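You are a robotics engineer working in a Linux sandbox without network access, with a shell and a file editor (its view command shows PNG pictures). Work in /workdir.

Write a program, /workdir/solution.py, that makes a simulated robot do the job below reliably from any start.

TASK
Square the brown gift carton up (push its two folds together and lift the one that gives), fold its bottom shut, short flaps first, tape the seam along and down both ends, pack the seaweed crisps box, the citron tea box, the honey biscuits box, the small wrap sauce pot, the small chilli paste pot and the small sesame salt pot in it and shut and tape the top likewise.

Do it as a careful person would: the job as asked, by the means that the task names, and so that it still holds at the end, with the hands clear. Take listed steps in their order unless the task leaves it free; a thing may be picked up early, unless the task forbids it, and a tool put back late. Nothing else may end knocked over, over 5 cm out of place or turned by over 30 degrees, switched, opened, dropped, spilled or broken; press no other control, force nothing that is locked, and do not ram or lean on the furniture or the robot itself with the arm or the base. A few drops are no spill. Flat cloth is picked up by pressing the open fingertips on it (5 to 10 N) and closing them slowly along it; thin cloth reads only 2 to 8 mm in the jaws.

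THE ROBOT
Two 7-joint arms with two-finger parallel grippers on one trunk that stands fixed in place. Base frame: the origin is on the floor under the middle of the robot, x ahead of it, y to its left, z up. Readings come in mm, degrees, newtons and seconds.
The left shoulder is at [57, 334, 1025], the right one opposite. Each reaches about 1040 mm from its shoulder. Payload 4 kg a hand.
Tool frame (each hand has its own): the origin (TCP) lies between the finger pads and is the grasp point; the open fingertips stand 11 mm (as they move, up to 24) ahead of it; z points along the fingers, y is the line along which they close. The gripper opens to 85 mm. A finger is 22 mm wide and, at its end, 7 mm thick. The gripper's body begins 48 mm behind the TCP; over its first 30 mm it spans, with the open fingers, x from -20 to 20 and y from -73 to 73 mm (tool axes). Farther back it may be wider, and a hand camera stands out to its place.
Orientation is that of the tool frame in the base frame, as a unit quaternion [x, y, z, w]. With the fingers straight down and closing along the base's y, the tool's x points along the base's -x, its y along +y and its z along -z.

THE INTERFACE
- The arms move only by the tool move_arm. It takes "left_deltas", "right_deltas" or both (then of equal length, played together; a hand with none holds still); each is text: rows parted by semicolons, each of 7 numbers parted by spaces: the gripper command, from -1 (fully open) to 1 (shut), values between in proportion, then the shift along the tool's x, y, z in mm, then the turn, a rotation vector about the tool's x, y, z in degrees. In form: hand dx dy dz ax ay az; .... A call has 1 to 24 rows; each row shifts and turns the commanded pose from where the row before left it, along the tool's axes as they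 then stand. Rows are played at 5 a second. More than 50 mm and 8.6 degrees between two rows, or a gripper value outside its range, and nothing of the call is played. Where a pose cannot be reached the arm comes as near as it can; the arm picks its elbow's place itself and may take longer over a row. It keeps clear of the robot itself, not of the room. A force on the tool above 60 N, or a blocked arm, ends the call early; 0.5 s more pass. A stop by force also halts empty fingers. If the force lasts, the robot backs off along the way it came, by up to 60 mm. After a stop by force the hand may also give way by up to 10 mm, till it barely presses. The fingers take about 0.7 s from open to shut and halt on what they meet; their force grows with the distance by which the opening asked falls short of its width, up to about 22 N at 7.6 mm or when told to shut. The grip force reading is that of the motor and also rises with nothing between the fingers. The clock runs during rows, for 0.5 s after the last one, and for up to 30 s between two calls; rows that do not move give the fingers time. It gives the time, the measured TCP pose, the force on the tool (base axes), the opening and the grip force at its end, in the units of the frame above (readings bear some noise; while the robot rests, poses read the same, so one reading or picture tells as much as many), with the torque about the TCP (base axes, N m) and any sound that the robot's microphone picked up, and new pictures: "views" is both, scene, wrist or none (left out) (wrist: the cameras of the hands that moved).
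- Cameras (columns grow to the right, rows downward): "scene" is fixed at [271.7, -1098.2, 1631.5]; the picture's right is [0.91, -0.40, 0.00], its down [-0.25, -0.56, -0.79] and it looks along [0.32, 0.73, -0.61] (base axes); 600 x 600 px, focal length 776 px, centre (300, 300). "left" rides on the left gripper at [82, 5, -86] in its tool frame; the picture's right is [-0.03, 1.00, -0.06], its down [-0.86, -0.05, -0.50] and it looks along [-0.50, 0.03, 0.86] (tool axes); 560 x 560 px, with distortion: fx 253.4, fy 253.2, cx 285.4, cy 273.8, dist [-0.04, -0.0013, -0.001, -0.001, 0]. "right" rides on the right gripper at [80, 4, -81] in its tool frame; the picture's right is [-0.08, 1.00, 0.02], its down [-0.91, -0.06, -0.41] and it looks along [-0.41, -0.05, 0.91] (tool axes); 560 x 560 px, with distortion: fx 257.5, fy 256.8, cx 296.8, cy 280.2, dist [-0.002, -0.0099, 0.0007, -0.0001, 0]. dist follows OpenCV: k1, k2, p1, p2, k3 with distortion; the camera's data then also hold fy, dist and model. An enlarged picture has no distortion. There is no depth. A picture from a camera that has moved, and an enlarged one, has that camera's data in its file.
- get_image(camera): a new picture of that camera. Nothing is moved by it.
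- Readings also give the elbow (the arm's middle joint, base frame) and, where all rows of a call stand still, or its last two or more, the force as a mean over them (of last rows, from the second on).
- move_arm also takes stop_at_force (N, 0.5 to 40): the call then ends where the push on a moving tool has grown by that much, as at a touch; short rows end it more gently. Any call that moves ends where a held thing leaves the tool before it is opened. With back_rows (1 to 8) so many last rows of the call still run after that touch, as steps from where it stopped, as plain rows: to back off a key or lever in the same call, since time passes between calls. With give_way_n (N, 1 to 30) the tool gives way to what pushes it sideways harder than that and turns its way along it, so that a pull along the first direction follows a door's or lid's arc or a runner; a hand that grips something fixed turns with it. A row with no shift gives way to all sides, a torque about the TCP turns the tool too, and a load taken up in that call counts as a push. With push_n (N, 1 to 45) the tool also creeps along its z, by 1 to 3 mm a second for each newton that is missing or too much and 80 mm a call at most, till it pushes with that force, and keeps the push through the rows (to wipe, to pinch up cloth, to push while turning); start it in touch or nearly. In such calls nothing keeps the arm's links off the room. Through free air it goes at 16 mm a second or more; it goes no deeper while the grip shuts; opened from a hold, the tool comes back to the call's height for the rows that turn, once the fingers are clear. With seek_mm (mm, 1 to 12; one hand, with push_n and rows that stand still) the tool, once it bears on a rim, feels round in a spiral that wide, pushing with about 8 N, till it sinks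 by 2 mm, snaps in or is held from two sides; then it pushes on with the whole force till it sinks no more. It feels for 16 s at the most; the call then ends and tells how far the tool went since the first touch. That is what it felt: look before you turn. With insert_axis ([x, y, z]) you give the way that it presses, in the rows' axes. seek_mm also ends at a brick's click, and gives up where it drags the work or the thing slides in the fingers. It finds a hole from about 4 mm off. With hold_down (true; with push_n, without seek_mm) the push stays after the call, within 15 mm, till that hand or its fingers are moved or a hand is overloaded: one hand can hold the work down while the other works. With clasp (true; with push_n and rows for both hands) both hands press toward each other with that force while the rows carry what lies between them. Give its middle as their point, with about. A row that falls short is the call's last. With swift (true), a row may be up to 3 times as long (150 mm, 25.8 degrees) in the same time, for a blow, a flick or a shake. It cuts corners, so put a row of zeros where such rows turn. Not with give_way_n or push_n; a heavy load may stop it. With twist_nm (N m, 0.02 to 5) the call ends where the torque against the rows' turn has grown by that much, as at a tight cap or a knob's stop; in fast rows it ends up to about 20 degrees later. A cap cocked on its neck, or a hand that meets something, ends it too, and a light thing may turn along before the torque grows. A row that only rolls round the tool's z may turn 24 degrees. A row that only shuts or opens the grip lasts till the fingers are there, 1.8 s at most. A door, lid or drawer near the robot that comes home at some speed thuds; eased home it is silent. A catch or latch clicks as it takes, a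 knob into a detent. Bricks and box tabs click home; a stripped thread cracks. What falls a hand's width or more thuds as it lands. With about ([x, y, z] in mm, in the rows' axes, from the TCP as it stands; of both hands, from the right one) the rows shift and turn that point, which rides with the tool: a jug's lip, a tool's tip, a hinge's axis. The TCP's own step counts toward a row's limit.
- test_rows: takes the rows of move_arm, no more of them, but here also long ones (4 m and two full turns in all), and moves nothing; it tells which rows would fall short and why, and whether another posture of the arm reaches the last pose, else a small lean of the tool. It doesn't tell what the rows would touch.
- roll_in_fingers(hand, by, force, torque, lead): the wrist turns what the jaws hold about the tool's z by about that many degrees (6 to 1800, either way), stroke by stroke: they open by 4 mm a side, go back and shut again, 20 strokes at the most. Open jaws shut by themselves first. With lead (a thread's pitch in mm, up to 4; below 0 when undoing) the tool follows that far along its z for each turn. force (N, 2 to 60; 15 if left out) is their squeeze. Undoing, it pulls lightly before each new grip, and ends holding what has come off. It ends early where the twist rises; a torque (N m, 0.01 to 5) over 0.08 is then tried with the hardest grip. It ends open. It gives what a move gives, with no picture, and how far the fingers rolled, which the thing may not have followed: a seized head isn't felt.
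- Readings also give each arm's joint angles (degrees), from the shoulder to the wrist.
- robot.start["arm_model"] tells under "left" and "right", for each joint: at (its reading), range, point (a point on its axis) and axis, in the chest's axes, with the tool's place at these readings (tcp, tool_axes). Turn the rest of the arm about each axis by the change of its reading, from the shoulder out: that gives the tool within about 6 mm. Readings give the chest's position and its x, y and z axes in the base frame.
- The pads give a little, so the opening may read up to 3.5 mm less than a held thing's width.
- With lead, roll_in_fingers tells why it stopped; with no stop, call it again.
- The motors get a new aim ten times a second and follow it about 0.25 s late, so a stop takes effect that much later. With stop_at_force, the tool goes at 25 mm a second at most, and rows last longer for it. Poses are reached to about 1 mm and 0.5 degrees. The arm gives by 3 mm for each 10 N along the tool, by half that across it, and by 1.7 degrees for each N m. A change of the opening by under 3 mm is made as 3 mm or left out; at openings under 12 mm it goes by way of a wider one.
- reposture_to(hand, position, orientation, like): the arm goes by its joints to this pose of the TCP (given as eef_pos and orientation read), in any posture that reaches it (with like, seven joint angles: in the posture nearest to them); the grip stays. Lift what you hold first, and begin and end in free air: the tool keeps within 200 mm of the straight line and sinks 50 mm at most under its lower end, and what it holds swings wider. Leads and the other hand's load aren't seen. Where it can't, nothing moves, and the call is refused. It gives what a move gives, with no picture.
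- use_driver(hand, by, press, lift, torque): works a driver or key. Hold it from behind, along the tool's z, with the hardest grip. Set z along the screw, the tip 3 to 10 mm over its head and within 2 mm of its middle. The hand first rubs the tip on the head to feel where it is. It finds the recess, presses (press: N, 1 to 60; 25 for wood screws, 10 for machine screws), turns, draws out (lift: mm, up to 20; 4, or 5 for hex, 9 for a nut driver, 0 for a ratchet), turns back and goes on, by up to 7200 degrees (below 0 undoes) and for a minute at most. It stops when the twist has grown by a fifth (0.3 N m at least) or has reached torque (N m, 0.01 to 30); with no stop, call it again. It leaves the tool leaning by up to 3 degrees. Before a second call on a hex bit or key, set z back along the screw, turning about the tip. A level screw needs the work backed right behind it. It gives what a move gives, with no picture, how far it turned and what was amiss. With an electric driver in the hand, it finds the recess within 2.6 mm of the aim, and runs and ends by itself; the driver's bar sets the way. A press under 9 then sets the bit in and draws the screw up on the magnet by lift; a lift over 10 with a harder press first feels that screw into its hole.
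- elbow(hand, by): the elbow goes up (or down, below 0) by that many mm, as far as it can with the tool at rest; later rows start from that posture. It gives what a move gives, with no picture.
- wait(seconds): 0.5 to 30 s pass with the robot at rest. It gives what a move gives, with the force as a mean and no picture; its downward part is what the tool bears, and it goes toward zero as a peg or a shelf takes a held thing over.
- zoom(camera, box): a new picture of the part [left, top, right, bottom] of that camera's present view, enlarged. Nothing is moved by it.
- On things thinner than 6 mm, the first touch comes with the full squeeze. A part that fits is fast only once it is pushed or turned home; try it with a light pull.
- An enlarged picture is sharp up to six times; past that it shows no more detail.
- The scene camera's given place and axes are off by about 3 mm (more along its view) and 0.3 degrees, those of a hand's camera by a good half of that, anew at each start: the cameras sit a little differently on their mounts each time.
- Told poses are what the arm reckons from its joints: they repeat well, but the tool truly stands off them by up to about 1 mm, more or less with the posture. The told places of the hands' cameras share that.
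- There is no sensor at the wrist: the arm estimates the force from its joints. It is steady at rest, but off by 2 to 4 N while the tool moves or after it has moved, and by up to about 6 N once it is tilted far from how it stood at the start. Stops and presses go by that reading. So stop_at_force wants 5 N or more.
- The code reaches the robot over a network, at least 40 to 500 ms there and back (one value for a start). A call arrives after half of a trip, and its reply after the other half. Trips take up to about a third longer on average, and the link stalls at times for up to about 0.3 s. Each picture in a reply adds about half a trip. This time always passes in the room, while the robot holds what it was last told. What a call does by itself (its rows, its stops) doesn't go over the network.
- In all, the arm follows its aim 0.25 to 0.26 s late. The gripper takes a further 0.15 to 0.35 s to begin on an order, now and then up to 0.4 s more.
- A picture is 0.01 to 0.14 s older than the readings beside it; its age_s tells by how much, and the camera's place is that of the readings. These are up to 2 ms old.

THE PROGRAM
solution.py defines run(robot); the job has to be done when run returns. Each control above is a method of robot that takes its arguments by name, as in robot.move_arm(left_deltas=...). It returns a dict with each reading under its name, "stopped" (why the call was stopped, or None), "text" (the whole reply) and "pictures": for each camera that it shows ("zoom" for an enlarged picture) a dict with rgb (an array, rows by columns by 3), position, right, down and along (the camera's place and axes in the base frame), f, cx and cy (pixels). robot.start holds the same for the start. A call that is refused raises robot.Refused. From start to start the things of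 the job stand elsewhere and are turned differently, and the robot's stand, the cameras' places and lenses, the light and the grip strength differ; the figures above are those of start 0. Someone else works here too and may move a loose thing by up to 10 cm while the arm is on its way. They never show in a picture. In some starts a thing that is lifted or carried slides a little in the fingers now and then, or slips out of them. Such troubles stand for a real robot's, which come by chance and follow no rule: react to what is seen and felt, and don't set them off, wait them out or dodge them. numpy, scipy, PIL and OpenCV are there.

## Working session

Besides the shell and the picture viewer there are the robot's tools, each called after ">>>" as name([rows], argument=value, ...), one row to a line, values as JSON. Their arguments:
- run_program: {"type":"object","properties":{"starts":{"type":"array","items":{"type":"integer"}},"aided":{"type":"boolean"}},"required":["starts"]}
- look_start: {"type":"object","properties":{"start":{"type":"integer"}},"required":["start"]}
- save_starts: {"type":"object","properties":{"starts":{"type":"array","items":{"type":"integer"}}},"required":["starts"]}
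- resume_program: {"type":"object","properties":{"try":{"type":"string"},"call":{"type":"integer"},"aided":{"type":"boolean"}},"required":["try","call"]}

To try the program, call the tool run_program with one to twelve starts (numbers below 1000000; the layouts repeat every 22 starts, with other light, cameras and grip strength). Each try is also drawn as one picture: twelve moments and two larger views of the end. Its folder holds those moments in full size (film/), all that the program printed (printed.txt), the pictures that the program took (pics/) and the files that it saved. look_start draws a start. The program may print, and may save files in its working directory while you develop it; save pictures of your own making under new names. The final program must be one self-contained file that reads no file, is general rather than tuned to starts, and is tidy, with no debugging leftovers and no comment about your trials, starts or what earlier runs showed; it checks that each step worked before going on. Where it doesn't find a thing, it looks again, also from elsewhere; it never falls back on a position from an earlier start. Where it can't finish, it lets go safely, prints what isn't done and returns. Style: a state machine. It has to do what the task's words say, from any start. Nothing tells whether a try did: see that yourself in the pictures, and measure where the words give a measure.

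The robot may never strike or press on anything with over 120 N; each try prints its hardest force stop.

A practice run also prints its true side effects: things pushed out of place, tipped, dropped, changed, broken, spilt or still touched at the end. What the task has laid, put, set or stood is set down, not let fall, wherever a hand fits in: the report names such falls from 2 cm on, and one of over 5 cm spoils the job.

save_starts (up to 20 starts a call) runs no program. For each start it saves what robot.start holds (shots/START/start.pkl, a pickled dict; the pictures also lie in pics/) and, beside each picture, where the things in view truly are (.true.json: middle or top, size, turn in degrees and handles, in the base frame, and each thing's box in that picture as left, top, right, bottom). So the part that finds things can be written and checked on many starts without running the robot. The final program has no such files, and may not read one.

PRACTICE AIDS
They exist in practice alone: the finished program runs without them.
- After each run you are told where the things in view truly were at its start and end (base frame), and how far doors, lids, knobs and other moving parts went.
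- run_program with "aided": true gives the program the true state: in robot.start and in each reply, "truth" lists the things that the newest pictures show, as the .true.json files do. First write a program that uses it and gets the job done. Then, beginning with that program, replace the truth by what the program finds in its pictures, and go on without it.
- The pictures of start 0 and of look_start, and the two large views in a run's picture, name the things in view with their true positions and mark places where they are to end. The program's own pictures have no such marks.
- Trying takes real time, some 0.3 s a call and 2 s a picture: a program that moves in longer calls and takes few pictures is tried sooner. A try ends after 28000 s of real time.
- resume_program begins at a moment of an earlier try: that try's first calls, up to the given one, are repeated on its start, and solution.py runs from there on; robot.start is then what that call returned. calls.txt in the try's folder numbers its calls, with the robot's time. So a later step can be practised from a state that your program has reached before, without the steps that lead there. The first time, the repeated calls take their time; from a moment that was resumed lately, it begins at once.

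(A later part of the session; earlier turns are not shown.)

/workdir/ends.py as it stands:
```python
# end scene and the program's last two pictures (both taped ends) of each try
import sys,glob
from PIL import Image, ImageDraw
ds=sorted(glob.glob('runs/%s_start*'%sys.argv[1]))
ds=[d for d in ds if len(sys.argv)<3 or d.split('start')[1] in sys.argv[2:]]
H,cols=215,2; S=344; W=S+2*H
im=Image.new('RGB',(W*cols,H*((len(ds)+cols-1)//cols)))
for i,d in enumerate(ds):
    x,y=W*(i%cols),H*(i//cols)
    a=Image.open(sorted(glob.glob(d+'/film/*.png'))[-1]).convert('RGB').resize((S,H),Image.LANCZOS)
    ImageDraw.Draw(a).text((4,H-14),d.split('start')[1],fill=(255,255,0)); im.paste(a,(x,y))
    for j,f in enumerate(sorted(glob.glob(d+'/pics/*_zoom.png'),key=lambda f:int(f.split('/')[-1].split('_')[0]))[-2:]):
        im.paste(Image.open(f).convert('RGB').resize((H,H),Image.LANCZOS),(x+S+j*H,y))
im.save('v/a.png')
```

View /workdir/v/a.png

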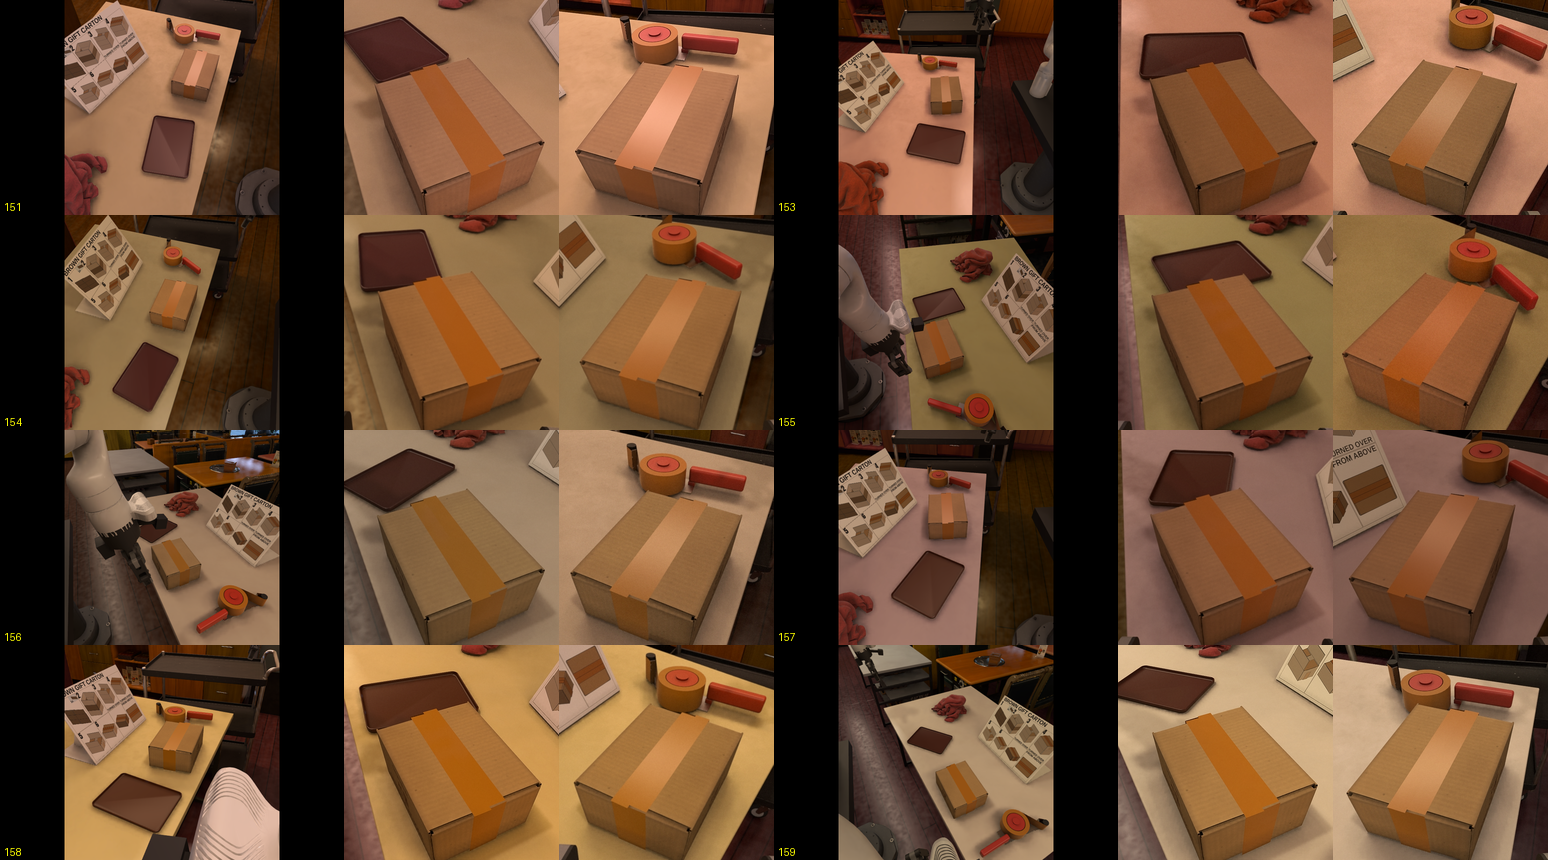

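```bash
cd /workdir && cmp solution.py sol_v14b.py && echo same && wc solution.py && grep -n -i -E "open\(|np\.load|pickle|imwrite|truth|start [0-9]|trial|debug" solution.py | head -20
```

```text
same
  2144  13534 110956 solution.py
```

>>> run_program(starts=[160,161,162,163,164,165,166,167,168,169,170])

```text
start 160: the program ran to its end; ended at 1285 s after 507 calls; force stops 0; side effects: none; picture: runs/103_start160/film.png
truly, at the start (base frame, mm): brown gift carton middle [652.0, -208.0, 746.0], turned -114.0 degrees; seaweed crisps box middle [686.0, 15.0, 767.0], turned 169.0 degrees; brown gift carton inside top [616.0, -192.0, 828.0], turned -114.0 degrees; citron tea box middle [705.0, 95.0, 767.0], turned 72.0 degrees; honey biscuits box middle [715.0, 174.0, 767.0], turned 158.0 degrees; small wrap sauce pot middle [633.0, 105.0, 767.0], turned -6.0 degrees; small chilli paste pot middle [620.0, 214.0, 767.0], turned -63.0 degrees; small sesame salt pot middle [609.0, 29.0, 767.0], turned 37.0 degrees; brown gift carton left bottom flap middle [587.0, -152.0, 753.0], turned to 0.0 degrees (shut 90.0, open 0.0); brown gift carton front bottom flap middle [573.0, -173.0, 746.0], turned to 0.0 degrees (shut 90.0, open 0.0); brown gift carton back bottom flap middle [509.0, -319.0, 756.0], turned to 0.0 degrees (shut 90.0, open 0.0); brown gift carton left wall middle [662.0, -185.0, 753.0], turned to 2.0 degrees (shut 90.0, open 0.0); brown gift carton right bottom flap middle [502.0, -344.0, 749.0], turned to -0.0 degrees (shut 90.0, open 0.0); brown gift carton back wall middle [587.0, -354.0, 756.0], turned to 178.0 degrees (shut 90.0, open 0.0); brown gift carton right wall middle [577.0, -377.0, 749.0], turned to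 2.0 degrees (shut 90.0, open 0.0); brown gift carton left top flap middle [738.0, -219.0, 753.0], turned to 0.0 degrees (shut 90.0, open 0.0)
truly, at the end (base frame, mm): brown gift carton middle [731.0, -251.0, 792.0], turned -91.0 degrees; seaweed crisps box middle [649.0, -252.0, 802.0], turned -2.0 degrees; brown gift carton inside top [649.0, -249.0, 752.0], turned -91.0 degrees; citron tea box middle [650.0, -191.0, 806.0], turned -2.0 degrees; honey biscuits box middle [648.0, -311.0, 806.0], turned -2.0 degrees; small wrap sauce pot middle [651.0, -191.0, 770.0], turned 111.0 degrees; small chilli paste pot middle [648.0, -309.0, 770.0], turned 137.0 degrees; small sesame salt pot middle [650.0, -252.0, 766.0], turned -41.0 degrees; red tape gun middle [592.0, -566.0, 774.0], turned 8.0 degrees; brown gift carton right top flap middle [646.0, -318.0, 834.0], turned to 90.0 degrees (shut 90.0, open 0.0); brown gift carton right wall middle [646.0, -358.0, 792.0], turned to 88.0 degrees (shut 90.0, open 0.0); brown gift carton back top flap middle [608.0, -253.0, 838.0], turned to 90.3 degrees (shut 90.0, open 0.0); brown gift carton back wall middle [567.0, -252.0, 792.0], turned to 92.0 degrees (shut 90.0, open 0.0); brown gift carton right bottom flap middle [646.0, -318.0, 750.0], turned to 89.7 degrees (shut 90.0, open 0.0); brown gift carton front top flap middle [690.0, -250.0, 838.0], turned to 90.3 degrees (shut 90.0, open 0.0)
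truly, parts that move: brown gift carton left bottom flap turns from 90 (shut) to 0 (open) degrees: 0 at the start, 0 to 92.4 on the way, 89.7 at the end; brown gift carton front bottom flap turns from 90 (shut) to 0 (open) degrees: 0 at the start, -0.1 to 90.3 on the way, 90 at the end; brown gift carton back bottom flap turns from 90 (shut) to 0 (open) degrees: 0 at the start, 0 to 90.3 on the way, 90 at the end; brown gift carton left wall turns from 90 (shut) to 0 (open) degrees: 2 at the start, 2 to 90.8 on the way, 88 at the end; brown gift carton right bottom flap turns from 90 (shut) to 0 (open) degrees: -0 at the start, -0 to 92 on the way, 89.7 at the end; brown gift carton back wall turns from 90 (shut) to 0 (open) degrees: 178 at the start, 45 to 178 on the way, 92 at the end; brown gift carton right wall turns from 90 (shut) to 0 (open) degrees: 2 at the start, 2 to 135 on the way, 88 at the end; brown gift carton left top flap turns from 90 (shut) to 0 (open) degrees: 0 at the start, 0 to 92.6 on the way, 90 at the end
The carton is packed, shut and taped.

start 161: the program ran to its end; ended at 1178 s after 442 calls; force stops 0; side effects: none; picture: runs/103_start161/film.png
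truly, at the start (base frame, mm): brown gift carton middle [610.0, -385.0, 743.0], turned -76.0 degrees; seaweed crisps box middle [621.0, 26.0, 763.0], turned -165.0 degrees; brown gift carton inside top [571.0, -394.0, 824.0], turned -76.0 degrees; citron tea box middle [737.0, -97.0, 763.0], turned -163.0 degrees; honey biscuits box middle [678.0, -36.0, 763.0], turned 167.0 degrees; small wrap sauce pot middle [800.0, -20.0, 763.0], turned 4.0 degrees; small chilli paste pot middle [694.0, 86.0, 763.0], turned 31.0 degrees; small sesame salt pot middle [732.0, 24.0, 763.0], turned -8.0 degrees; brown gift carton left bottom flap middle [524.0, -380.0, 749.0], turned to 0.0 degrees (shut 90.0, open 0.0); brown gift carton front bottom flap middle [526.0, -405.0, 743.0], turned to 0.0 degrees (shut 90.0, open 0.0); brown gift carton left wall middle [604.0, -360.0, 749.0], turned to 2.0 degrees (shut 90.0, open 0.0); brown gift carton left top flap middle [684.0, -341.0, 749.0], turned to 0.0 degrees (shut 90.0, open 0.0); brown gift carton front top flap middle [694.0, -364.0, 743.0], turned to 0.0 degrees (shut 90.0, open 0.0); brown gift carton back bottom flap middle [563.0, -560.0, 752.0], turned to 0.0 degrees (shut 90.0, open 0.0); brown gift carton back wall middle [647.0, -540.0, 752.0], turned to 178.0 degrees (shut 90.0, open 0.0); brown gift carton back top flap middle [731.0, -520.0, 752.0], turned to 0.0 degrees (shut 90.0, open 0.0)
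truly, at the end (base frame, mm): brown gift carton middle [582.0, -313.0, 867.0], turned -90.0 degrees; seaweed crisps box middle [621.0, 26.0, 763.0], turned -165.0 degrees; brown gift carton inside top [663.0, -313.0, 907.0], turned -90.0 degrees; citron tea box middle [737.0, -97.0, 763.0], turned -163.0 degrees; honey biscuits box middle [678.0, -36.0, 763.0], turned 167.0 degrees; small wrap sauce pot middle [800.0, -20.0, 763.0], turned 4.0 degrees; small chilli paste pot middle [694.0, 86.0, 763.0], turned 31.0 degrees; small sesame salt pot middle [732.0, 24.0, 763.0], turned -8.0 degrees; red tape gun middle [699.0, -745.0, 770.0], turned 32.0 degrees; brown gift carton right wall middle [663.0, -421.0, 867.0], turned to 89.7 degrees (shut 90.0, open 0.0); brown gift carton right top flap middle [663.0, -421.0, 785.0], turned to 0.0 degrees (shut 90.0, open 0.0); brown gift carton right bottom flap middle [663.0, -380.0, 911.0], turned to 87.4 degrees (shut 90.0, open 0.0)
truly, parts that move: brown gift carton left bottom flap turns from 90 (shut) to 0 (open) degrees: 0 at the start, 0 to 92 on the way, 87.4 at the end; brown gift carton front bottom flap turns from 90 (shut) to 0 (open) degrees: 0 at the start, -0.6 to 90.3 on the way, 51.8 at the end; brown gift carton left wall turns from 90 (shut) to 0 (open) degrees: 2 at the start, 2 to 91 on the way, 89.7 at the end; brown gift carton left top flap turns from 90 (shut) to 0 (open) degrees: 0 at the start, 0 to 0 on the way, -0 at the end; brown gift carton front top flap turns from 90 (shut) to 0 (open) degrees: 0 at the start, -0.3 to 1.2 on the way, -0.3 at the end; brown gift carton back bottom flap turns from 90 (shut) to 0 (open) degrees: 0 at the start, 0 to 90.3 on the way, 51.7 at the end;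 brown gift carton back wall turns from 90 (shut) to 0 (open) degrees: 178 at the start, 45 to 178 on the way, 90.3 at the end; brown gift carton back top flap turns from 90 (shut) to 0 (open) degrees: 0 at the start, 0 to 2.8 on the way, 1.4 at the end
Trouble in tape: the tape gun has turned too far in the fingers
Trouble in tape: the tape gun has turned too far in the fingers
Trouble in tape: the tape gun has turned too far in the fingers
Trouble in tape: the tape gun has turned too far in the fingers
Trouble in tape: the tape gun has turned too far in the fingers
Not done: shutting and taping its bottom; packing 6 of the six goods; shutting and taping its top; putting the tape gun back.

start 162: the program ran to its end; ended at 1330 s after 547 calls; force stops 0; side effects: none; picture: runs/103_start162/film.png
truly, at the start (base frame, mm): brown gift carton middle [687.0, -163.0, 737.0], turned -72.0 degrees; seaweed crisps box middle [600.0, 79.0, 757.0], turned -58.0 degrees; brown gift carton inside top [649.0, -175.0, 819.0], turned -72.0 degrees; citron tea box middle [760.0, 137.0, 757.0], turned 104.0 degrees; honey biscuits box middle [676.0, 100.0, 757.0], turned -23.0 degrees; small wrap sauce pot middle [716.0, 214.0, 757.0], turned -25.0 degrees; small chilli paste pot middle [566.0, 147.0, 757.0], turned 158.0 degrees; small sesame salt pot middle [649.0, 175.0, 757.0], turned 66.0 degrees; goods tray middle [672.0, 141.0, 741.0], turned 113.0 degrees; brown gift carton left bottom flap middle [601.0, -164.0, 744.0], turned to 0.0 degrees (shut 90.0, open 0.0); brown gift carton front bottom flap middle [605.0, -189.0, 737.0], turned to 0.0 degrees (shut 90.0, open 0.0); brown gift carton left wall middle [679.0, -139.0, 744.0],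 turned to 2.0 degrees (shut 90.0, open 0.0); brown gift carton back bottom flap middle [654.0, -341.0, 747.0], turned to 0.0 degrees (shut 90.0, open 0.0); brown gift carton right bottom flap middle [666.0, -364.0, 740.0], turned to -0.0 degrees (shut 90.0, open 0.0)
truly, at the end (base frame, mm): brown gift carton middle [749.0, -209.0, 783.0], turned -92.0 degrees; seaweed crisps box middle [667.0, -209.0, 793.0], turned 179.0 degrees; brown gift carton inside top [667.0, -207.0, 743.0], turned -92.0 degrees; citron tea box middle [665.0, -269.0, 797.0], turned -2.0 degrees; honey biscuits box middle [668.0, -151.0, 797.0], turned -2.0 degrees; small wrap sauce pot middle [666.0, -271.0, 761.0], turned -21.0 degrees; small chilli paste pot middle [669.0, -210.0, 757.0], turned -82.0 degrees; small sesame salt pot middle [669.0, -149.0, 761.0], turned 100.0 degrees; brown gift carton right top flap middle [664.0, -276.0, 825.0], turned to 90.0 degrees (shut 90.0, open 0.0); brown gift carton right wall middle [664.0, -316.0, 783.0], turned to 88.0 degrees (shut 90.0, open 0.0); brown gift carton back top flap middle [626.0, -211.0, 828.0], turned to 90.3 degrees (shut 90.0, open 0.0)
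truly, parts that move: brown gift carton left bottom flap turns from 90 (shut) to 0 (open) degrees: 0 at the start, 0 to 92.1 on the way, 89.7 at the end; brown gift carton front bottom flap turns from 90 (shut) to 0 (open) degrees: 0 at the start, 0 to 90.3 on the way, 90 at the end; brown gift carton left wall turns from 90 (shut) to 0 (open) degrees: 2 at the start, 2 to 90.6 on the way, 88 at the end; brown gift carton back bottom flap turns from 90 (shut) to 0 (open) degrees: 0 at the start, 0 to 90.3 on the way, 90 at the end; brown gift carton right bottom flap turns from 90 (shut) to 0 (open) degrees: -0 at the start, -0 to 92 on the way, 89.7 at the end; brown gift carton right wall turns from 90 (shut) to 0 (open) degrees: 2 at the start, 2 to 135 on the way, 88 at the end; brown gift carton back wall turns from 90 (shut) to 0 (open) degrees: 178 at the start, 45 to 178 on the way, 92 at the end; brown gift carton back top flap turns from 90 (shut) to 0 (open) degrees: 0 at the start, -0.1 to 90.3 on the way, 90.3 at the end
The carton is packed, shut and taped.

start 163: the program ran to its end; ended at 1114 s after 497 calls; force stops 0; side effects: none; picture: runs/103_start163/film.png
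truly, at the start (base frame, mm): brown gift carton middle [675.0, -173.0, 741.0], turned -97.0 degrees; seaweed crisps box middle [777.0, 211.0, 761.0], turned -18.0 degrees; brown gift carton inside top [636.0, -169.0, 822.0], turned -97.0 degrees; citron tea box middle [727.0, 53.0, 761.0], turned -28.0 degrees; honey biscuits box middle [749.0, 130.0, 761.0], turned -37.0 degrees; small wrap sauce pot middle [668.0, 153.0, 761.0], turned -44.0 degrees; small chilli paste pot middle [619.0, 62.0, 761.0], turned 106.0 degrees; small sesame salt pot middle [692.0, 221.0, 761.0], turned 54.0 degrees; brown gift carton front bottom flap middle [590.0, -163.0, 741.0], turned to 0.0 degrees (shut 90.0, open 0.0); brown gift carton left bottom flap middle [596.0, -139.0, 747.0], turned to 0.0 degrees (shut 90.0, open 0.0); brown gift carton back bottom flap middle [570.0, -322.0, 750.0], turned to 0.0 degrees (shut 90.0, open 0.0); brown gift carton left wall middle [678.0, -148.0, 747.0], turned to 2.0 degrees (shut 90.0, open 0.0); brown gift carton back wall middle [656.0, -332.0, 750.0], turned to 178.0 degrees (shut 90.0, open 0.0); brown gift carton left top flap middle [760.0, -158.0, 747.0], turned to 0.0 degrees (shut 90.0, open 0.0); brown gift carton front top flap middle [761.0, -184.0, 741.0], turned to 0.0 degrees (shut 90.0, open 0.0); brown gift carton back top flap middle [742.0, -342.0, 750.0], turned to 0.0 degrees (shut 90.0, open 0.0)
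truly, at the end (base frame, mm): brown gift carton middle [750.0, -210.0, 786.0], turned -90.0 degrees; citron tea box middle [669.0, -212.0, 796.0], turned 0.0 degrees; honey biscuits box middle [669.0, -153.0, 800.0], turned -1.0 degrees; small wrap sauce pot middle [669.0, -152.0, 764.0], turned 22.0 degrees; small chilli paste pot middle [670.0, -213.0, 760.0], turned -76.0 degrees; small sesame salt pot middle [670.0, -273.0, 764.0], turned -68.0 degrees; brown gift carton right top flap middle [667.0, -279.0, 828.0], turned to 90.0 degrees (shut 90.0, open 0.0); red tape gun middle [693.0, -533.0, 768.0], turned -10.0 degrees; brown gift carton right wall middle [668.0, -319.0, 786.0], turned to 88.0 degrees (shut 90.0, open 0.0); brown gift carton back top flap middle [628.0, -215.0, 832.0], turned to 90.2 degrees (shut 90.0, open 0.0)
truly, parts that move: brown gift carton front bottom flap turns from 90 (shut) to 0 (open) degrees: 0 at the start, -0.2 to 90.3 on the way, 90 at the end; brown gift carton left bottom flap turns from 90 (shut) to 0 (open) degrees: 0 at the start, 0 to 91.6 on the way, 89.7 at the end; brown gift carton back bottom flap turns from 90 (shut) to 0 (open) degrees: 0 at the start, 0 to 90.3 on the way, 90 at the end; brown gift carton left wall turns from 90 (shut) to 0 (open) degrees: 2 at the start, 2 to 90.9 on the way, 88 at the end; brown gift carton back wall turns from 90 (shut) to 0 (open) degrees: 178 at the start, 45 to 178 on the way, 92 at the end; brown gift carton left top flap turns from 90 (shut) to 0 (open) degrees: 0 at the start, 0 to 92.2 on the way, 90 at the end; brown gift carton front top flap turns from 90 (shut) to 0 (open) degrees: 0 at the start, -0.3 to 90.3 on the way, 90.3 at the end; brown gift carton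 back top flap turns from 90 (shut) to 0 (open) degrees: 0 at the start, 0 to 90.3 on the way, 90.2 at the end
The carton is packed, shut and taped.

start 164: the program ran to its end; ended at 1219 s after 564 calls; force stops 0; side effects: none; picture: runs/103_start164/film.png
truly, at the start (base frame, mm): brown gift carton middle [675.0, -108.0, 734.0], turned -112.0 degrees; seaweed crisps box middle [807.0, 122.0, 754.0], turned 82.0 degrees; brown gift carton inside top [639.0, -94.0, 815.0], turned -112.0 degrees; citron tea box middle [652.0, 158.0, 754.0], turned 76.0 degrees; honey biscuits box middle [730.0, 124.0, 754.0], turned 165.0 degrees; small wrap sauce pot middle [632.0, 75.0, 754.0], turned -100.0 degrees; small chilli paste pot middle [791.0, 31.0, 754.0], turned 107.0 degrees; small sesame salt pot middle [704.0, 48.0, 754.0], turned -167.0 degrees; brown gift carton back bottom flap middle [536.0, -225.0, 743.0], turned to 0.0 degrees (shut 90.0, open 0.0); brown gift carton right bottom flap middle [530.0, -249.0, 737.0], turned to -0.0 degrees (shut 90.0, open 0.0); brown gift carton back wall middle [616.0, -257.0, 743.0], turned to 178.0 degrees (shut 90.0, open 0.0); brown gift carton front bottom flap middle [595.0, -76.0, 734.0], turned to 0.0 degrees (shut 90.0, open 0.0); brown gift carton left bottom flap middle [608.0, -54.0, 740.0], turned to 0.0 degrees (shut 90.0, open 0.0); brown gift carton left wall middle [685.0, -85.0, 740.0], turned to 2.0 degrees (shut 90.0, open 0.0); brown gift carton back top flap middle [696.0, -289.0, 743.0], turned to 0.0 degrees (shut 90.0, open 0.0); brown gift carton front top flap middle [755.0, -140.0, 734.0], turned to 0.0 degrees (shut 90.0, open 0.0)
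truly, at the end (base frame, mm): brown gift carton middle [720.0, -206.0, 779.0], turned -91.0 degrees; seaweed crisps box middle [637.0, -207.0, 791.0], turned -1.0 degrees; brown gift carton inside top [638.0, -204.0, 740.0], turned -91.0 degrees; citron tea box middle [637.0, -265.0, 793.0], turned -1.0 degrees; honey biscuits box middle [638.0, -150.0, 793.0], turned 179.0 degrees; small wrap sauce pot middle [636.0, -272.0, 757.0], turned 107.0 degrees; small chilli paste pot middle [640.0, -205.0, 755.0], turned 100.0 degrees; red tape gun middle [657.0, -485.0, 761.0], turned 2.0 degrees; brown gift carton right top flap middle [635.0, -273.0, 821.0], turned to 90.0 degrees (shut 90.0, open 0.0); brown gift carton right wall middle [636.0, -314.0, 779.0], turned to 88.0 degrees (shut 90.0, open 0.0); brown gift carton back top flap middle [597.0, -209.0, 825.0], turned to 90.3 degrees (shut 90.0, open 0.0)
truly, parts that move: brown gift carton back bottom flap turns from 90 (shut) to 0 (open) degrees: 0 at the start, 0 to 90.3 on the way, 90 at the end; brown gift carton right bottom flap turns from 90 (shut) to 0 (open) degrees: -0 at the start, -0 to 91.8 on the way, 89.7 at the end; brown gift carton back wall turns from 90 (shut) to 0 (open) degrees: 178 at the start, 45 to 178 on the way, 92 at the end; brown gift carton front bottom flap turns from 90 (shut) to 0 (open) degrees: 0 at the start, 0 to 90.3 on the way, 90 at the end; brown gift carton left bottom flap turns from 90 (shut) to 0 (open) degrees: 0 at the start, 0 to 92.8 on the way, 89.7 at the end; brown gift carton left wall turns from 90 (shut) to 0 (open) degrees: 2 at the start, 2 to 90.7 on the way, 88 at the end; brown gift carton back top flap turns from 90 (shut) to 0 (open) degrees: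 0 at the start, 0 to 90.3 on the way, 90.3 at the end; brown gift carton front top flap turns from 90 (shut) to 0 (open) degrees: 0 at the start, 0 to 90.3 on the way, 90.3 at the end
The carton is packed, shut and taped.

start 165: the program ran to its end; ended at 1118 s after 496 calls; force stops 0; side effects: none; picture: runs/103_start165/film.png
truly, at the start (base frame, mm): brown gift carton middle [685.0, -283.0, 745.0], turned -112.0 degrees; seaweed crisps box middle [799.0, 54.0, 765.0], turned 89.0 degrees; brown gift carton inside top [649.0, -269.0, 827.0], turned -112.0 degrees; citron tea box middle [715.0, 46.0, 765.0], turned -54.0 degrees; honey biscuits box middle [622.0, 28.0, 765.0], turned 100.0 degrees; small wrap sauce pot middle [713.0, -57.0, 765.0], turned -65.0 degrees; small chilli paste pot middle [641.0, -47.0, 765.0], turned 47.0 degrees; small sesame salt pot middle [797.0, -29.0, 765.0], turned -39.0 degrees; brown gift carton left bottom flap middle [618.0, -230.0, 752.0], turned to 0.0 degrees (shut 90.0, open 0.0); brown gift carton front bottom flap middle [605.0, -251.0, 745.0], turned to 0.0 degrees (shut 90.0, open 0.0); brown gift carton back bottom flap middle [546.0, -400.0, 755.0], turned to 0.0 degrees (shut 90.0, open 0.0); brown gift carton left wall middle [695.0, -260.0, 752.0], turned to 2.0 degrees (shut 90.0, open 0.0); brown gift carton back wall middle [626.0, -432.0, 755.0], turned to 178.0 degrees (shut 90.0, open 0.0); brown gift carton left top flap middle [771.0, -291.0, 752.0], turned to 0.0 degrees (shut 90.0, open 0.0); brown gift carton front top flap middle [766.0, -315.0, 745.0], turned to 0.0 degrees (shut 90.0, open 0.0); brown gift carton back top flap middle [706.0, -464.0, 755.0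], turned to 0.0 degrees (shut 90.0, open 0.0)
truly, at the end (base frame, mm): brown gift carton middle [735.0, -321.0, 791.0], turned -92.0 degrees; seaweed crisps box middle [651.0, -379.0, 805.0], turned -2.0 degrees; brown gift carton inside top [653.0, -318.0, 751.0], turned -92.0 degrees; citron tea box middle [655.0, -261.0, 805.0], turned -2.0 degrees; honey biscuits box middle [653.0, -320.0, 801.0], turned 178.0 degrees; small wrap sauce pot middle [652.0, -321.0, 765.0], turned 156.0 degrees; small chilli paste pot middle [655.0, -260.0, 769.0], turned 9.0 degrees; small sesame salt pot middle [651.0, -381.0, 769.0], turned -173.0 degrees; brown gift carton right top flap middle [650.0, -387.0, 833.0], turned to 90.0 degrees (shut 90.0, open 0.0); brown gift carton back top flap middle [612.0, -322.0, 836.0], turned to 90.3 degrees (shut 90.0, open 0.0); brown gift carton right wall middle [649.0, -428.0, 791.0], turned to 88.0 degrees (shut 90.0, open 0.0); brown gift carton back wall middle [571.0, -321.0, 791.0], turned to 92.0 degrees (shut 90.0, open 0.0); brown gift carton front top flap middle [694.0, -320.0, 836.0], turned to 90.3 degrees (shut 90.0, open 0.0); red tape gun middle [651.0, -644.0, 772.0], turned -29.0 degrees; brown gift carton left top flap middle [657.0, -255.0, 833.0], turned to 90.0 degrees (shut 90.0, open 0.0)
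truly, parts that move: brown gift carton left bottom flap turns from 90 (shut) to 0 (open) degrees: 0 at the start, 0 to 92.6 on the way, 89.7 at the end; brown gift carton front bottom flap turns from 90 (shut) to 0 (open) degrees: 0 at the start, -0.1 to 90.3 on the way, 90 at the end; brown gift carton back bottom flap turns from 90 (shut) to 0 (open) degrees: 0 at the start, 0 to 90.3 on the way, 90 at the end; brown gift carton left wall turns from 90 (shut) to 0 (open) degrees: 2 at the start, 2 to 90.8 on the way, 88 at the end; brown gift carton back wall turns from 90 (shut) to 0 (open) degrees: 178 at the start, 45 to 178 on the way, 92 at the end; brown gift carton left top flap turns from 90 (shut) to 0 (open) degrees: 0 at the start, 0 to 92.4 on the way, 90 at the end; brown gift carton front top flap turns from 90 (shut) to 0 (open) degrees: 0 at the start, -0.6 to 90.3 on the way, 90.3 at the end; brown gift carton back top flap turns from 90 (shut) to 0 (open) degrees: 0 at the start, -0.1 to 90.3 on the way, 90.3 at the end
The carton is packed, shut and taped.

start 166: the program ran to its end; ended at 1278 s after 508 calls; force stops 0; side effects: none; picture: runs/103_start166/film.png
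truly, at the start (base frame, mm): brown gift carton middle [654.0, -175.0, 739.0], turned -71.0 degrees; seaweed crisps box middle [630.0, 192.0, 759.0], turned 29.0 degrees; brown gift carton inside top [617.0, -188.0, 820.0], turned -71.0 degrees; citron tea box middle [643.0, 108.0, 759.0], turned -21.0 degrees; honey biscuits box middle [646.0, 34.0, 759.0], turned -4.0 degrees; small wrap sauce pot middle [554.0, 78.0, 759.0], turned -7.0 degrees; small chilli paste pot middle [536.0, 157.0, 759.0], turned 1.0 degrees; small sesame salt pot middle [564.0, 9.0, 759.0], turned 171.0 degrees; goods tray middle [600.0, 101.0, 743.0], turned -171.0 degrees; brown gift carton left bottom flap middle [568.0, -179.0, 745.0], turned to 0.0 degrees (shut 90.0, open 0.0); brown gift carton front bottom flap middle [573.0, -204.0, 739.0], turned to 0.0 degrees (shut 90.0, open 0.0); brown gift carton left wall middle [646.0, -152.0, 745.0], turned to 2.0 degrees (shut 90.0, open 0.0); brown gift carton back bottom flap middle [625.0, -355.0, 748.0], turned to 0.0 degrees (shut 90.0, open 0.0); red uniform t-shirt middle [931.0, 361.0, 777.0], its own corners (two of the hem, then the upper outer ends) [[813.0, 354.0, 743.0], [940.0, 373.0, 738.0], [842.0, 241.0, 746.0], [842.0, 420.0, 738.0]], the middle of its top edge [1048.0, 343.0, 742.0], 13% lying open
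truly, at the end (base frame, mm): brown gift carton middle [732.0, -252.0, 784.0], turned -91.0 degrees; seaweed crisps box middle [651.0, -308.0, 798.0], turned -2.0 degrees; citron tea box middle [652.0, -192.0, 798.0], turned -1.0 degrees; honey biscuits box middle [651.0, -255.0, 794.0], turned 179.0 degrees; small wrap sauce pot middle [652.0, -194.0, 762.0], turned 78.0 degrees; small chilli paste pot middle [651.0, -311.0, 762.0], turned -76.0 degrees; small sesame salt pot middle [651.0, -253.0, 758.0], turned 170.0 degrees; brown gift carton right top flap middle [648.0, -319.0, 826.0], turned to 90.0 degrees (shut 90.0, open 0.0); brown gift carton right wall middle [648.0, -360.0, 784.0], turned to 88.0 degrees (shut 90.0, open 0.0); brown gift carton back top flap middle [609.0, -255.0, 830.0], turned to 90.3 degrees (shut 90.0, open 0.0); brown gift carton back wall middle [569.0, -254.0, 784.0], turned to 92.0 degrees (shut 90.0, open 0.0)
truly, parts that move: brown gift carton left bottom flap turns from 90 (shut) to 0 (open) degrees: 0 at the start, 0 to 91.7 on the way, 89.7 at the end; brown gift carton front bottom flap turns from 90 (shut) to 0 (open) degrees: 0 at the start, 0 to 90.3 on the way, 90 at the end; brown gift carton left wall turns from 90 (shut) to 0 (open) degrees: 2 at the start, 2 to 91.5 on the way, 88 at the end; brown gift carton back bottom flap turns from 90 (shut) to 0 (open) degrees: 0 at the start, 0 to 90.3 on the way, 90 at the end; brown gift carton back wall turns from 90 (shut) to 0 (open) degrees: 178 at the start, 45 to 178 on the way, 92 at the end; brown gift carton right bottom flap turns from 90 (shut) to 0 (open) degrees: -0 at the start, -0 to 91.3 on the way, 89.7 at the end; brown gift carton right wall turns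 from 90 (shut) to 0 (open) degrees: 2 at the start, 2 to 135 on the way, 88 at the end; brown gift carton left top flap turns from 90 (shut) to 0 (open) degrees: 0 at the start, 0 to 93.8 on the way, 90 at the end
The carton is packed, shut and taped.

start 167: the program ran to its end; ended at 1233 s after 518 calls; force stops 0; side effects: none; picture: runs/103_start167/film.png
truly, at the start (base frame, mm): brown gift carton middle [646.0, -16.0, 739.0], turned -79.0 degrees; seaweed crisps box middle [583.0, 181.0, 759.0], turned 112.0 degrees; brown gift carton inside top [607.0, -24.0, 820.0], turned -79.0 degrees; citron tea box middle [748.0, 171.0, 759.0], turned -89.0 degrees; honey biscuits box middle [648.0, 179.0, 759.0], turned 108.0 degrees; small wrap sauce pot middle [592.0, 265.0, 759.0], turned 16.0 degrees; small chilli paste pot middle [762.0, 264.0, 759.0], turned 179.0 degrees; small sesame salt pot middle [686.0, 263.0, 759.0], turned -40.0 degrees; brown gift carton back bottom flap middle [592.0, -189.0, 748.0], turned to 0.0 degrees (shut 90.0, open 0.0); brown gift carton right bottom flap middle [600.0, -213.0, 741.0], turned to -0.0 degrees (shut 90.0, open 0.0); brown gift carton front bottom flap middle [561.0, -33.0, 739.0], turned to 0.0 degrees (shut 90.0, open 0.0); brown gift carton left bottom flap middle [560.0, -7.0, 745.0], turned to 0.0 degrees (shut 90.0, open 0.0); brown gift carton back wall middle [676.0, -173.0, 748.0], turned to 178.0 degrees (shut 90.0, open 0.0); brown gift carton right wall middle [681.0, -198.0, 741.0], turned to 2.0 degrees (shut 90.0, open 0.0); brown gift carton left wall middle [641.0, 9.0, 745.0], turned to 2.0 degrees (shut 90.0, open 0.0); brown gift carton back top flap middle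 [761.0, -156.0, 748.0], turned to 0.0 degrees (shut 90.0, open 0.0)
truly, at the end (base frame, mm): brown gift carton middle [740.0, -77.0, 784.0], turned -82.0 degrees; seaweed crisps box middle [667.0, -150.0, 798.0], turned 7.0 degrees; citron tea box middle [660.0, -92.0, 794.0], turned -171.0 degrees; honey biscuits box middle [651.0, -29.0, 798.0], turned -173.0 degrees; small wrap sauce pot middle [651.0, -30.0, 762.0], turned 80.0 degrees; small chilli paste pot middle [667.0, -150.0, 762.0], turned 103.0 degrees; small sesame salt pot middle [660.0, -91.0, 758.0], turned 50.0 degrees
truly, parts that move: brown gift carton back bottom flap turns from 90 (shut) to 0 (open) degrees: 0 at the start, 0 to 90.3 on the way, 90 at the end; brown gift carton right bottom flap turns from 90 (shut) to 0 (open) degrees: -0 at the start, -0 to 91.4 on the way, 89.7 at the end; brown gift carton front bottom flap turns from 90 (shut) to 0 (open) degrees: 0 at the start, -0.5 to 90.3 on the way, 90 at the end; brown gift carton left bottom flap turns from 90 (shut) to 0 (open) degrees: 0 at the start, 0 to 92.1 on the way, 89.7 at the end; brown gift carton back wall turns from 90 (shut) to 0 (open) degrees: 178 at the start, 45 to 178 on the way, 92 at the end; brown gift carton right wall turns from 90 (shut) to 0 (open) degrees: 2 at the start, 2 to 135 on the way, 88 at the end; brown gift carton left wall turns from 90 (shut) to 0 (open) degrees: 2 at the start, 2 to 90.7 on the way, 88 at the end; brown gift carton back top flap turns from 90 (shut) to 0 (open) degrees: 0 at the start, -0.5 to 90.3 on the way, 90.3 at the end
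Trouble in take_gun: the tape gun is not where it was
The carton is packed, shut and taped.

start 168: the program ran to its end; ended at 1246 s after 538 calls; force stops 0; side effects: none; picture: runs/103_start168/film.png
truly, at the start (base frame, mm): brown gift carton middle [681.0, -175.0, 733.0], turned -86.0 degrees; seaweed crisps box middle [611.0, 87.0, 753.0], turned -14.0 degrees; brown gift carton inside top [642.0, -177.0, 814.0], turned -86.0 degrees; citron tea box middle [665.0, 224.0, 753.0], turned -102.0 degrees; honey biscuits box middle [648.0, 145.0, 753.0], turned -5.0 degrees; small wrap sauce pot middle [729.0, 109.0, 753.0], turned 18.0 degrees; small chilli paste pot middle [746.0, 195.0, 753.0], turned 172.0 degrees; small sesame salt pot middle [692.0, 34.0, 753.0], turned -120.0 degrees; brown gift carton left bottom flap middle [597.0, -155.0, 739.0], turned to 0.0 degrees (shut 90.0, open 0.0); brown gift carton front bottom flap middle [595.0, -180.0, 733.0], turned to 0.0 degrees (shut 90.0, open 0.0); brown gift carton back bottom flap middle [605.0, -340.0, 742.0], turned to 0.0 degrees (shut 90.0, open 0.0); brown gift carton left wall middle [680.0, -150.0, 739.0], turned to 2.0 degrees (shut 90.0, open 0.0); goods tray middle [677.0, 141.0, 737.0], turned -22.0 degrees; brown gift carton right bottom flap middle [611.0, -365.0, 735.0], turned to -0.0 degrees (shut 90.0, open 0.0); brown gift carton back wall middle [692.0, -334.0, 742.0], turned to 178.0 degrees (shut 90.0, open 0.0); brown gift carton right wall middle [693.0, -360.0, 735.0], turned to 2.0 degrees (shut 90.0, open 0.0)
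truly, at the end (base frame, mm): brown gift carton middle [738.0, -227.0, 778.0], turned -91.0 degrees; seaweed crisps box middle [656.0, -228.0, 790.0], turned 179.0 degrees; brown gift carton inside top [656.0, -225.0, 739.0], turned -91.0 degrees; citron tea box middle [654.0, -288.0, 792.0], turned -2.0 degrees; honey biscuits box middle [657.0, -170.0, 792.0], turned -2.0 degrees; small wrap sauce pot middle [657.0, -164.0, 756.0], turned 95.0 degrees; small chilli paste pot middle [654.0, -292.0, 756.0], turned -22.0 degrees; small sesame salt pot middle [659.0, -225.0, 754.0], turned 126.0 degrees; brown gift carton right top flap middle [653.0, -294.0, 820.0], turned to 90.0 degrees (shut 90.0, open 0.0); brown gift carton right wall middle [653.0, -335.0, 778.0], turned to 88.0 degrees (shut 90.0, open 0.0); brown gift carton back top flap middle [615.0, -230.0, 824.0], turned to 90.3 degrees (shut 90.0, open 0.0); brown gift carton back wall middle [574.0, -229.0, 778.0], turned to 92.0 degrees (shut 90.0, open 0.0)
truly, parts that move: brown gift carton left bottom flap turns from 90 (shut) to 0 (open) degrees: 0 at the start, 0 to 91.8 on the way, 89.7 at the end; brown gift carton front bottom flap turns from 90 (shut) to 0 (open) degrees: 0 at the start, -0.2 to 90.3 on the way, 90 at the end; brown gift carton back bottom flap turns from 90 (shut) to 0 (open) degrees: 0 at the start, 0 to 90.3 on the way, 90 at the end; brown gift carton left wall turns from 90 (shut) to 0 (open) degrees: 2 at the start, 2 to 90.8 on the way, 88 at the end; brown gift carton right bottom flap turns from 90 (shut) to 0 (open) degrees: -0 at the start, -0 to 91.7 on the way, 89.7 at the end; brown gift carton back wall turns from 90 (shut) to 0 (open) degrees: 178 at the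 start, 45 to 178 on the way, 92 at the end; brown gift carton right wall turns from 90 (shut) to 0 (open) degrees: 2 at the start, 2 to 135 on the way, 88 at the end; brown gift carton right top flap turns from 90 (shut) to 0 (open) degrees: -0 at the start, -0 to 92.2 on the way, 90 at the end
The carton is packed, shut and taped.

start 169: the program ran to its end; ended at 1186 s after 517 calls; force stops 0; side effects: none; picture: runs/103_start169/film.png
truly, at the start (base frame, mm): brown gift carton middle [662.0, -56.0, 737.0], turned -101.0 degrees; seaweed crisps box middle [763.0, 211.0, 757.0], turned -83.0 degrees; brown gift carton inside top [623.0, -48.0, 819.0], turned -101.0 degrees; citron tea box middle [608.0, 213.0, 757.0], turned 91.0 degrees; honey biscuits box middle [682.0, 228.0, 757.0], turned 9.0 degrees; small wrap sauce pot middle [592.0, 117.0, 757.0], turned -13.0 degrees; small chilli paste pot middle [779.0, 123.0, 757.0], turned 145.0 degrees; small sesame salt pot middle [676.0, 145.0, 757.0], turned 70.0 degrees; brown gift carton back bottom flap middle [546.0, -196.0, 746.0], turned to 0.0 degrees (shut 90.0, open 0.0); brown gift carton back wall middle [630.0, -213.0, 746.0], turned to 178.0 degrees (shut 90.0, open 0.0); brown gift carton front bottom flap middle [577.0, -39.0, 737.0], turned to 0.0 degrees (shut 90.0, open 0.0); brown gift carton left bottom flap middle [586.0, -15.0, 744.0], turned to 0.0 degrees (shut 90.0, open 0.0); brown gift carton left wall middle [667.0, -31.0, 744.0], turned to 2.0 degrees (shut 90.0, open 0.0); brown gift carton back top flap middle [715.0, -230.0, 746.0], turned to 0.0 degrees (shut 90.0, open 0.0); brown gift carton front top flap middle [746.0, -73.0, 737.0],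 turned to 0.0 degrees (shut 90.0, open 0.0); brown gift carton left top flap middle [747.0, -48.0, 744.0], turned to 0.0 degrees (shut 90.0, open 0.0)
truly, at the end (base frame, mm): brown gift carton middle [739.0, -119.0, 783.0], turned -82.0 degrees; seaweed crisps box middle [651.0, -137.0, 793.0], turned -170.0 degrees; brown gift carton inside top [659.0, -131.0, 743.0], turned -82.0 degrees; citron tea box middle [642.0, -75.0, 796.0], turned -172.0 degrees; honey biscuits box middle [661.0, -197.0, 796.0], turned 8.0 degrees; small wrap sauce pot middle [651.0, -135.0, 757.0], turned 175.0 degrees; small chilli paste pot middle [643.0, -76.0, 760.0], turned -76.0 degrees; small sesame salt pot middle [660.0, -195.0, 760.0], turned -16.0 degrees
truly, parts that move: brown gift carton back bottom flap turns from 90 (shut) to 0 (open) degrees: 0 at the start, 0 to 90.3 on the way, 90 at the end; brown gift carton back wall turns from 90 (shut) to 0 (open) degrees: 178 at the start, 45 to 178 on the way, 92 at the end; brown gift carton front bottom flap turns from 90 (shut) to 0 (open) degrees: 0 at the start, 0 to 90.3 on the way, 90 at the end; brown gift carton left bottom flap turns from 90 (shut) to 0 (open) degrees: 0 at the start, 0 to 91.1 on the way, 89.7 at the end; brown gift carton left wall turns from 90 (shut) to 0 (open) degrees: 2 at the start, 2 to 90.4 on the way, 88 at the end; brown gift carton back top flap turns from 90 (shut) to 0 (open) degrees: 0 at the start, 0 to 90.3 on the way, 90.3 at the end; brown gift carton front top flap turns from 90 (shut) to 0 (open) degrees: 0 at the start, -0.7 to 90.3 on the way, 90.3 at the end; brown gift carton left top flap turns from 90 (shut) to 0 (open) degrees: 0 at the start, 0 to 92.5 on the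 way, 90 at the end
The carton is packed, shut and taped.

start 170: the program ran to its end; ended at 1361 s after 502 calls; force stops 0; side effects: none; picture: runs/103_start170/film.png
truly, at the start (base frame, mm): brown gift carton middle [653.0, -242.0, 745.0], turned -118.0 degrees; seaweed crisps box middle [761.0, -25.0, 765.0], turned -118.0 degrees; brown gift carton inside top [618.0, -223.0, 826.0], turned -118.0 degrees; citron tea box middle [669.0, -2.0, 765.0], turned -154.0 degrees; honey biscuits box middle [592.0, -8.0, 765.0], turned -85.0 degrees; small wrap sauce pot middle [671.0, 75.0, 765.0], turned -144.0 degrees; small chilli paste pot middle [595.0, 72.0, 765.0], turned -139.0 degrees; small sesame salt pot middle [759.0, 58.0, 765.0], turned 12.0 degrees; brown gift carton back bottom flap middle [501.0, -342.0, 754.0], turned to 0.0 degrees (shut 90.0, open 0.0); brown gift carton front bottom flap middle [576.0, -201.0, 745.0], turned to 0.0 degrees (shut 90.0, open 0.0); brown gift carton left bottom flap middle [592.0, -181.0, 751.0], turned to 0.0 degrees (shut 90.0, open 0.0); brown gift carton back wall middle [578.0, -383.0, 754.0], turned to 178.0 degrees (shut 90.0, open 0.0); brown gift carton left wall middle [664.0, -219.0, 751.0], turned to 2.0 degrees (shut 90.0, open 0.0); brown gift carton back top flap middle [654.0, -423.0, 754.0], turned to 0.0 degrees (shut 90.0, open 0.0); brown gift carton left top flap middle [737.0, -258.0, 751.0], turned to 0.0 degrees (shut 90.0, open 0.0); brown gift carton front top flap middle [729.0, -282.0, 745.0], turned to 0.0 degrees (shut 90.0, open 0.0)
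truly, at the end (base frame, mm): brown gift carton middle [719.0, -273.0, 790.0], turned -92.0 degrees; seaweed crisps box middle [636.0, -273.0, 800.0], turned 177.0 degrees; small wrap sauce pot middle [636.0, -334.0, 768.0], turned 43.0 degrees; small chilli paste pot middle [638.0, -213.0, 768.0], turned -175.0 degrees; small sesame salt pot middle [636.0, -273.0, 764.0], turned -113.0 degrees; brown gift carton right top flap middle [634.0, -340.0, 832.0], turned to 90.0 degrees (shut 90.0, open 0.0); brown gift carton right wall middle [634.0, -380.0, 790.0], turned to 88.0 degrees (shut 90.0, open 0.0); brown gift carton back top flap middle [596.0, -275.0, 836.0], turned to 90.3 degrees (shut 90.0, open 0.0); brown gift carton back wall middle [556.0, -274.0, 790.0], turned to 92.0 degrees (shut 90.0, open 0.0); red tape gun middle [678.0, -584.0, 772.0], turned 27.0 degrees; brown gift carton front top flap middle [679.0, -272.0, 836.0], turned to 90.3 degrees (shut 90.0, open 0.0)
truly, parts that move: brown gift carton back bottom flap turns from 90 (shut) to 0 (open) degrees: 0 at the start, 0 to 90.3 on the way, 90 at the end; brown gift carton front bottom flap turns from 90 (shut) to 0 (open) degrees: 0 at the start, 0 to 90.3 on the way, 90 at the end; brown gift carton left bottom flap turns from 90 (shut) to 0 (open) degrees: 0 at the start, 0 to 91.6 on the way, 89.7 at the end; brown gift carton back wall turns from 90 (shut) to 0 (open) degrees: 178 at the start, 45 to 178 on the way, 92 at the end; brown gift carton left wall turns from 90 (shut) to 0 (open) degrees: 2 at the start, 2 to 91.2 on the way, 88 at the end; brown gift carton back top flap turns from 90 (shut) to 0 (open) degrees: 0 at the start, -0.1 to 90.3 on the way, 90.3 at the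 end; brown gift carton left top flap turns from 90 (shut) to 0 (open) degrees: 0 at the start, 0 to 91.8 on the way, 90 at the end; brown gift carton front top flap turns from 90 (shut) to 0 (open) degrees: 0 at the start, -0.2 to 90.3 on the way, 90.3 at the end
Trouble in take_gun: the tape gun is not where it was
The carton is packed, shut and taped.
```

```bash
cd /workdir && python3 ends.py 103 && ls runs/103_start161 && wc -l src/*.py && grep -n "turned too far" src/*.py
```

```text
calls.txt
film
film.png
pics
printed.txt
solution.py
   140 src/a_base.py
   410 src/b_robot.py
   178 src/c_sight.py
   408 src/d_things.py
   227 src/e_bench.py
   782 src/f_job.py
  2145 total
src/d_things.py:97:            raise Trouble('the tape gun has turned too far in the fingers')
```

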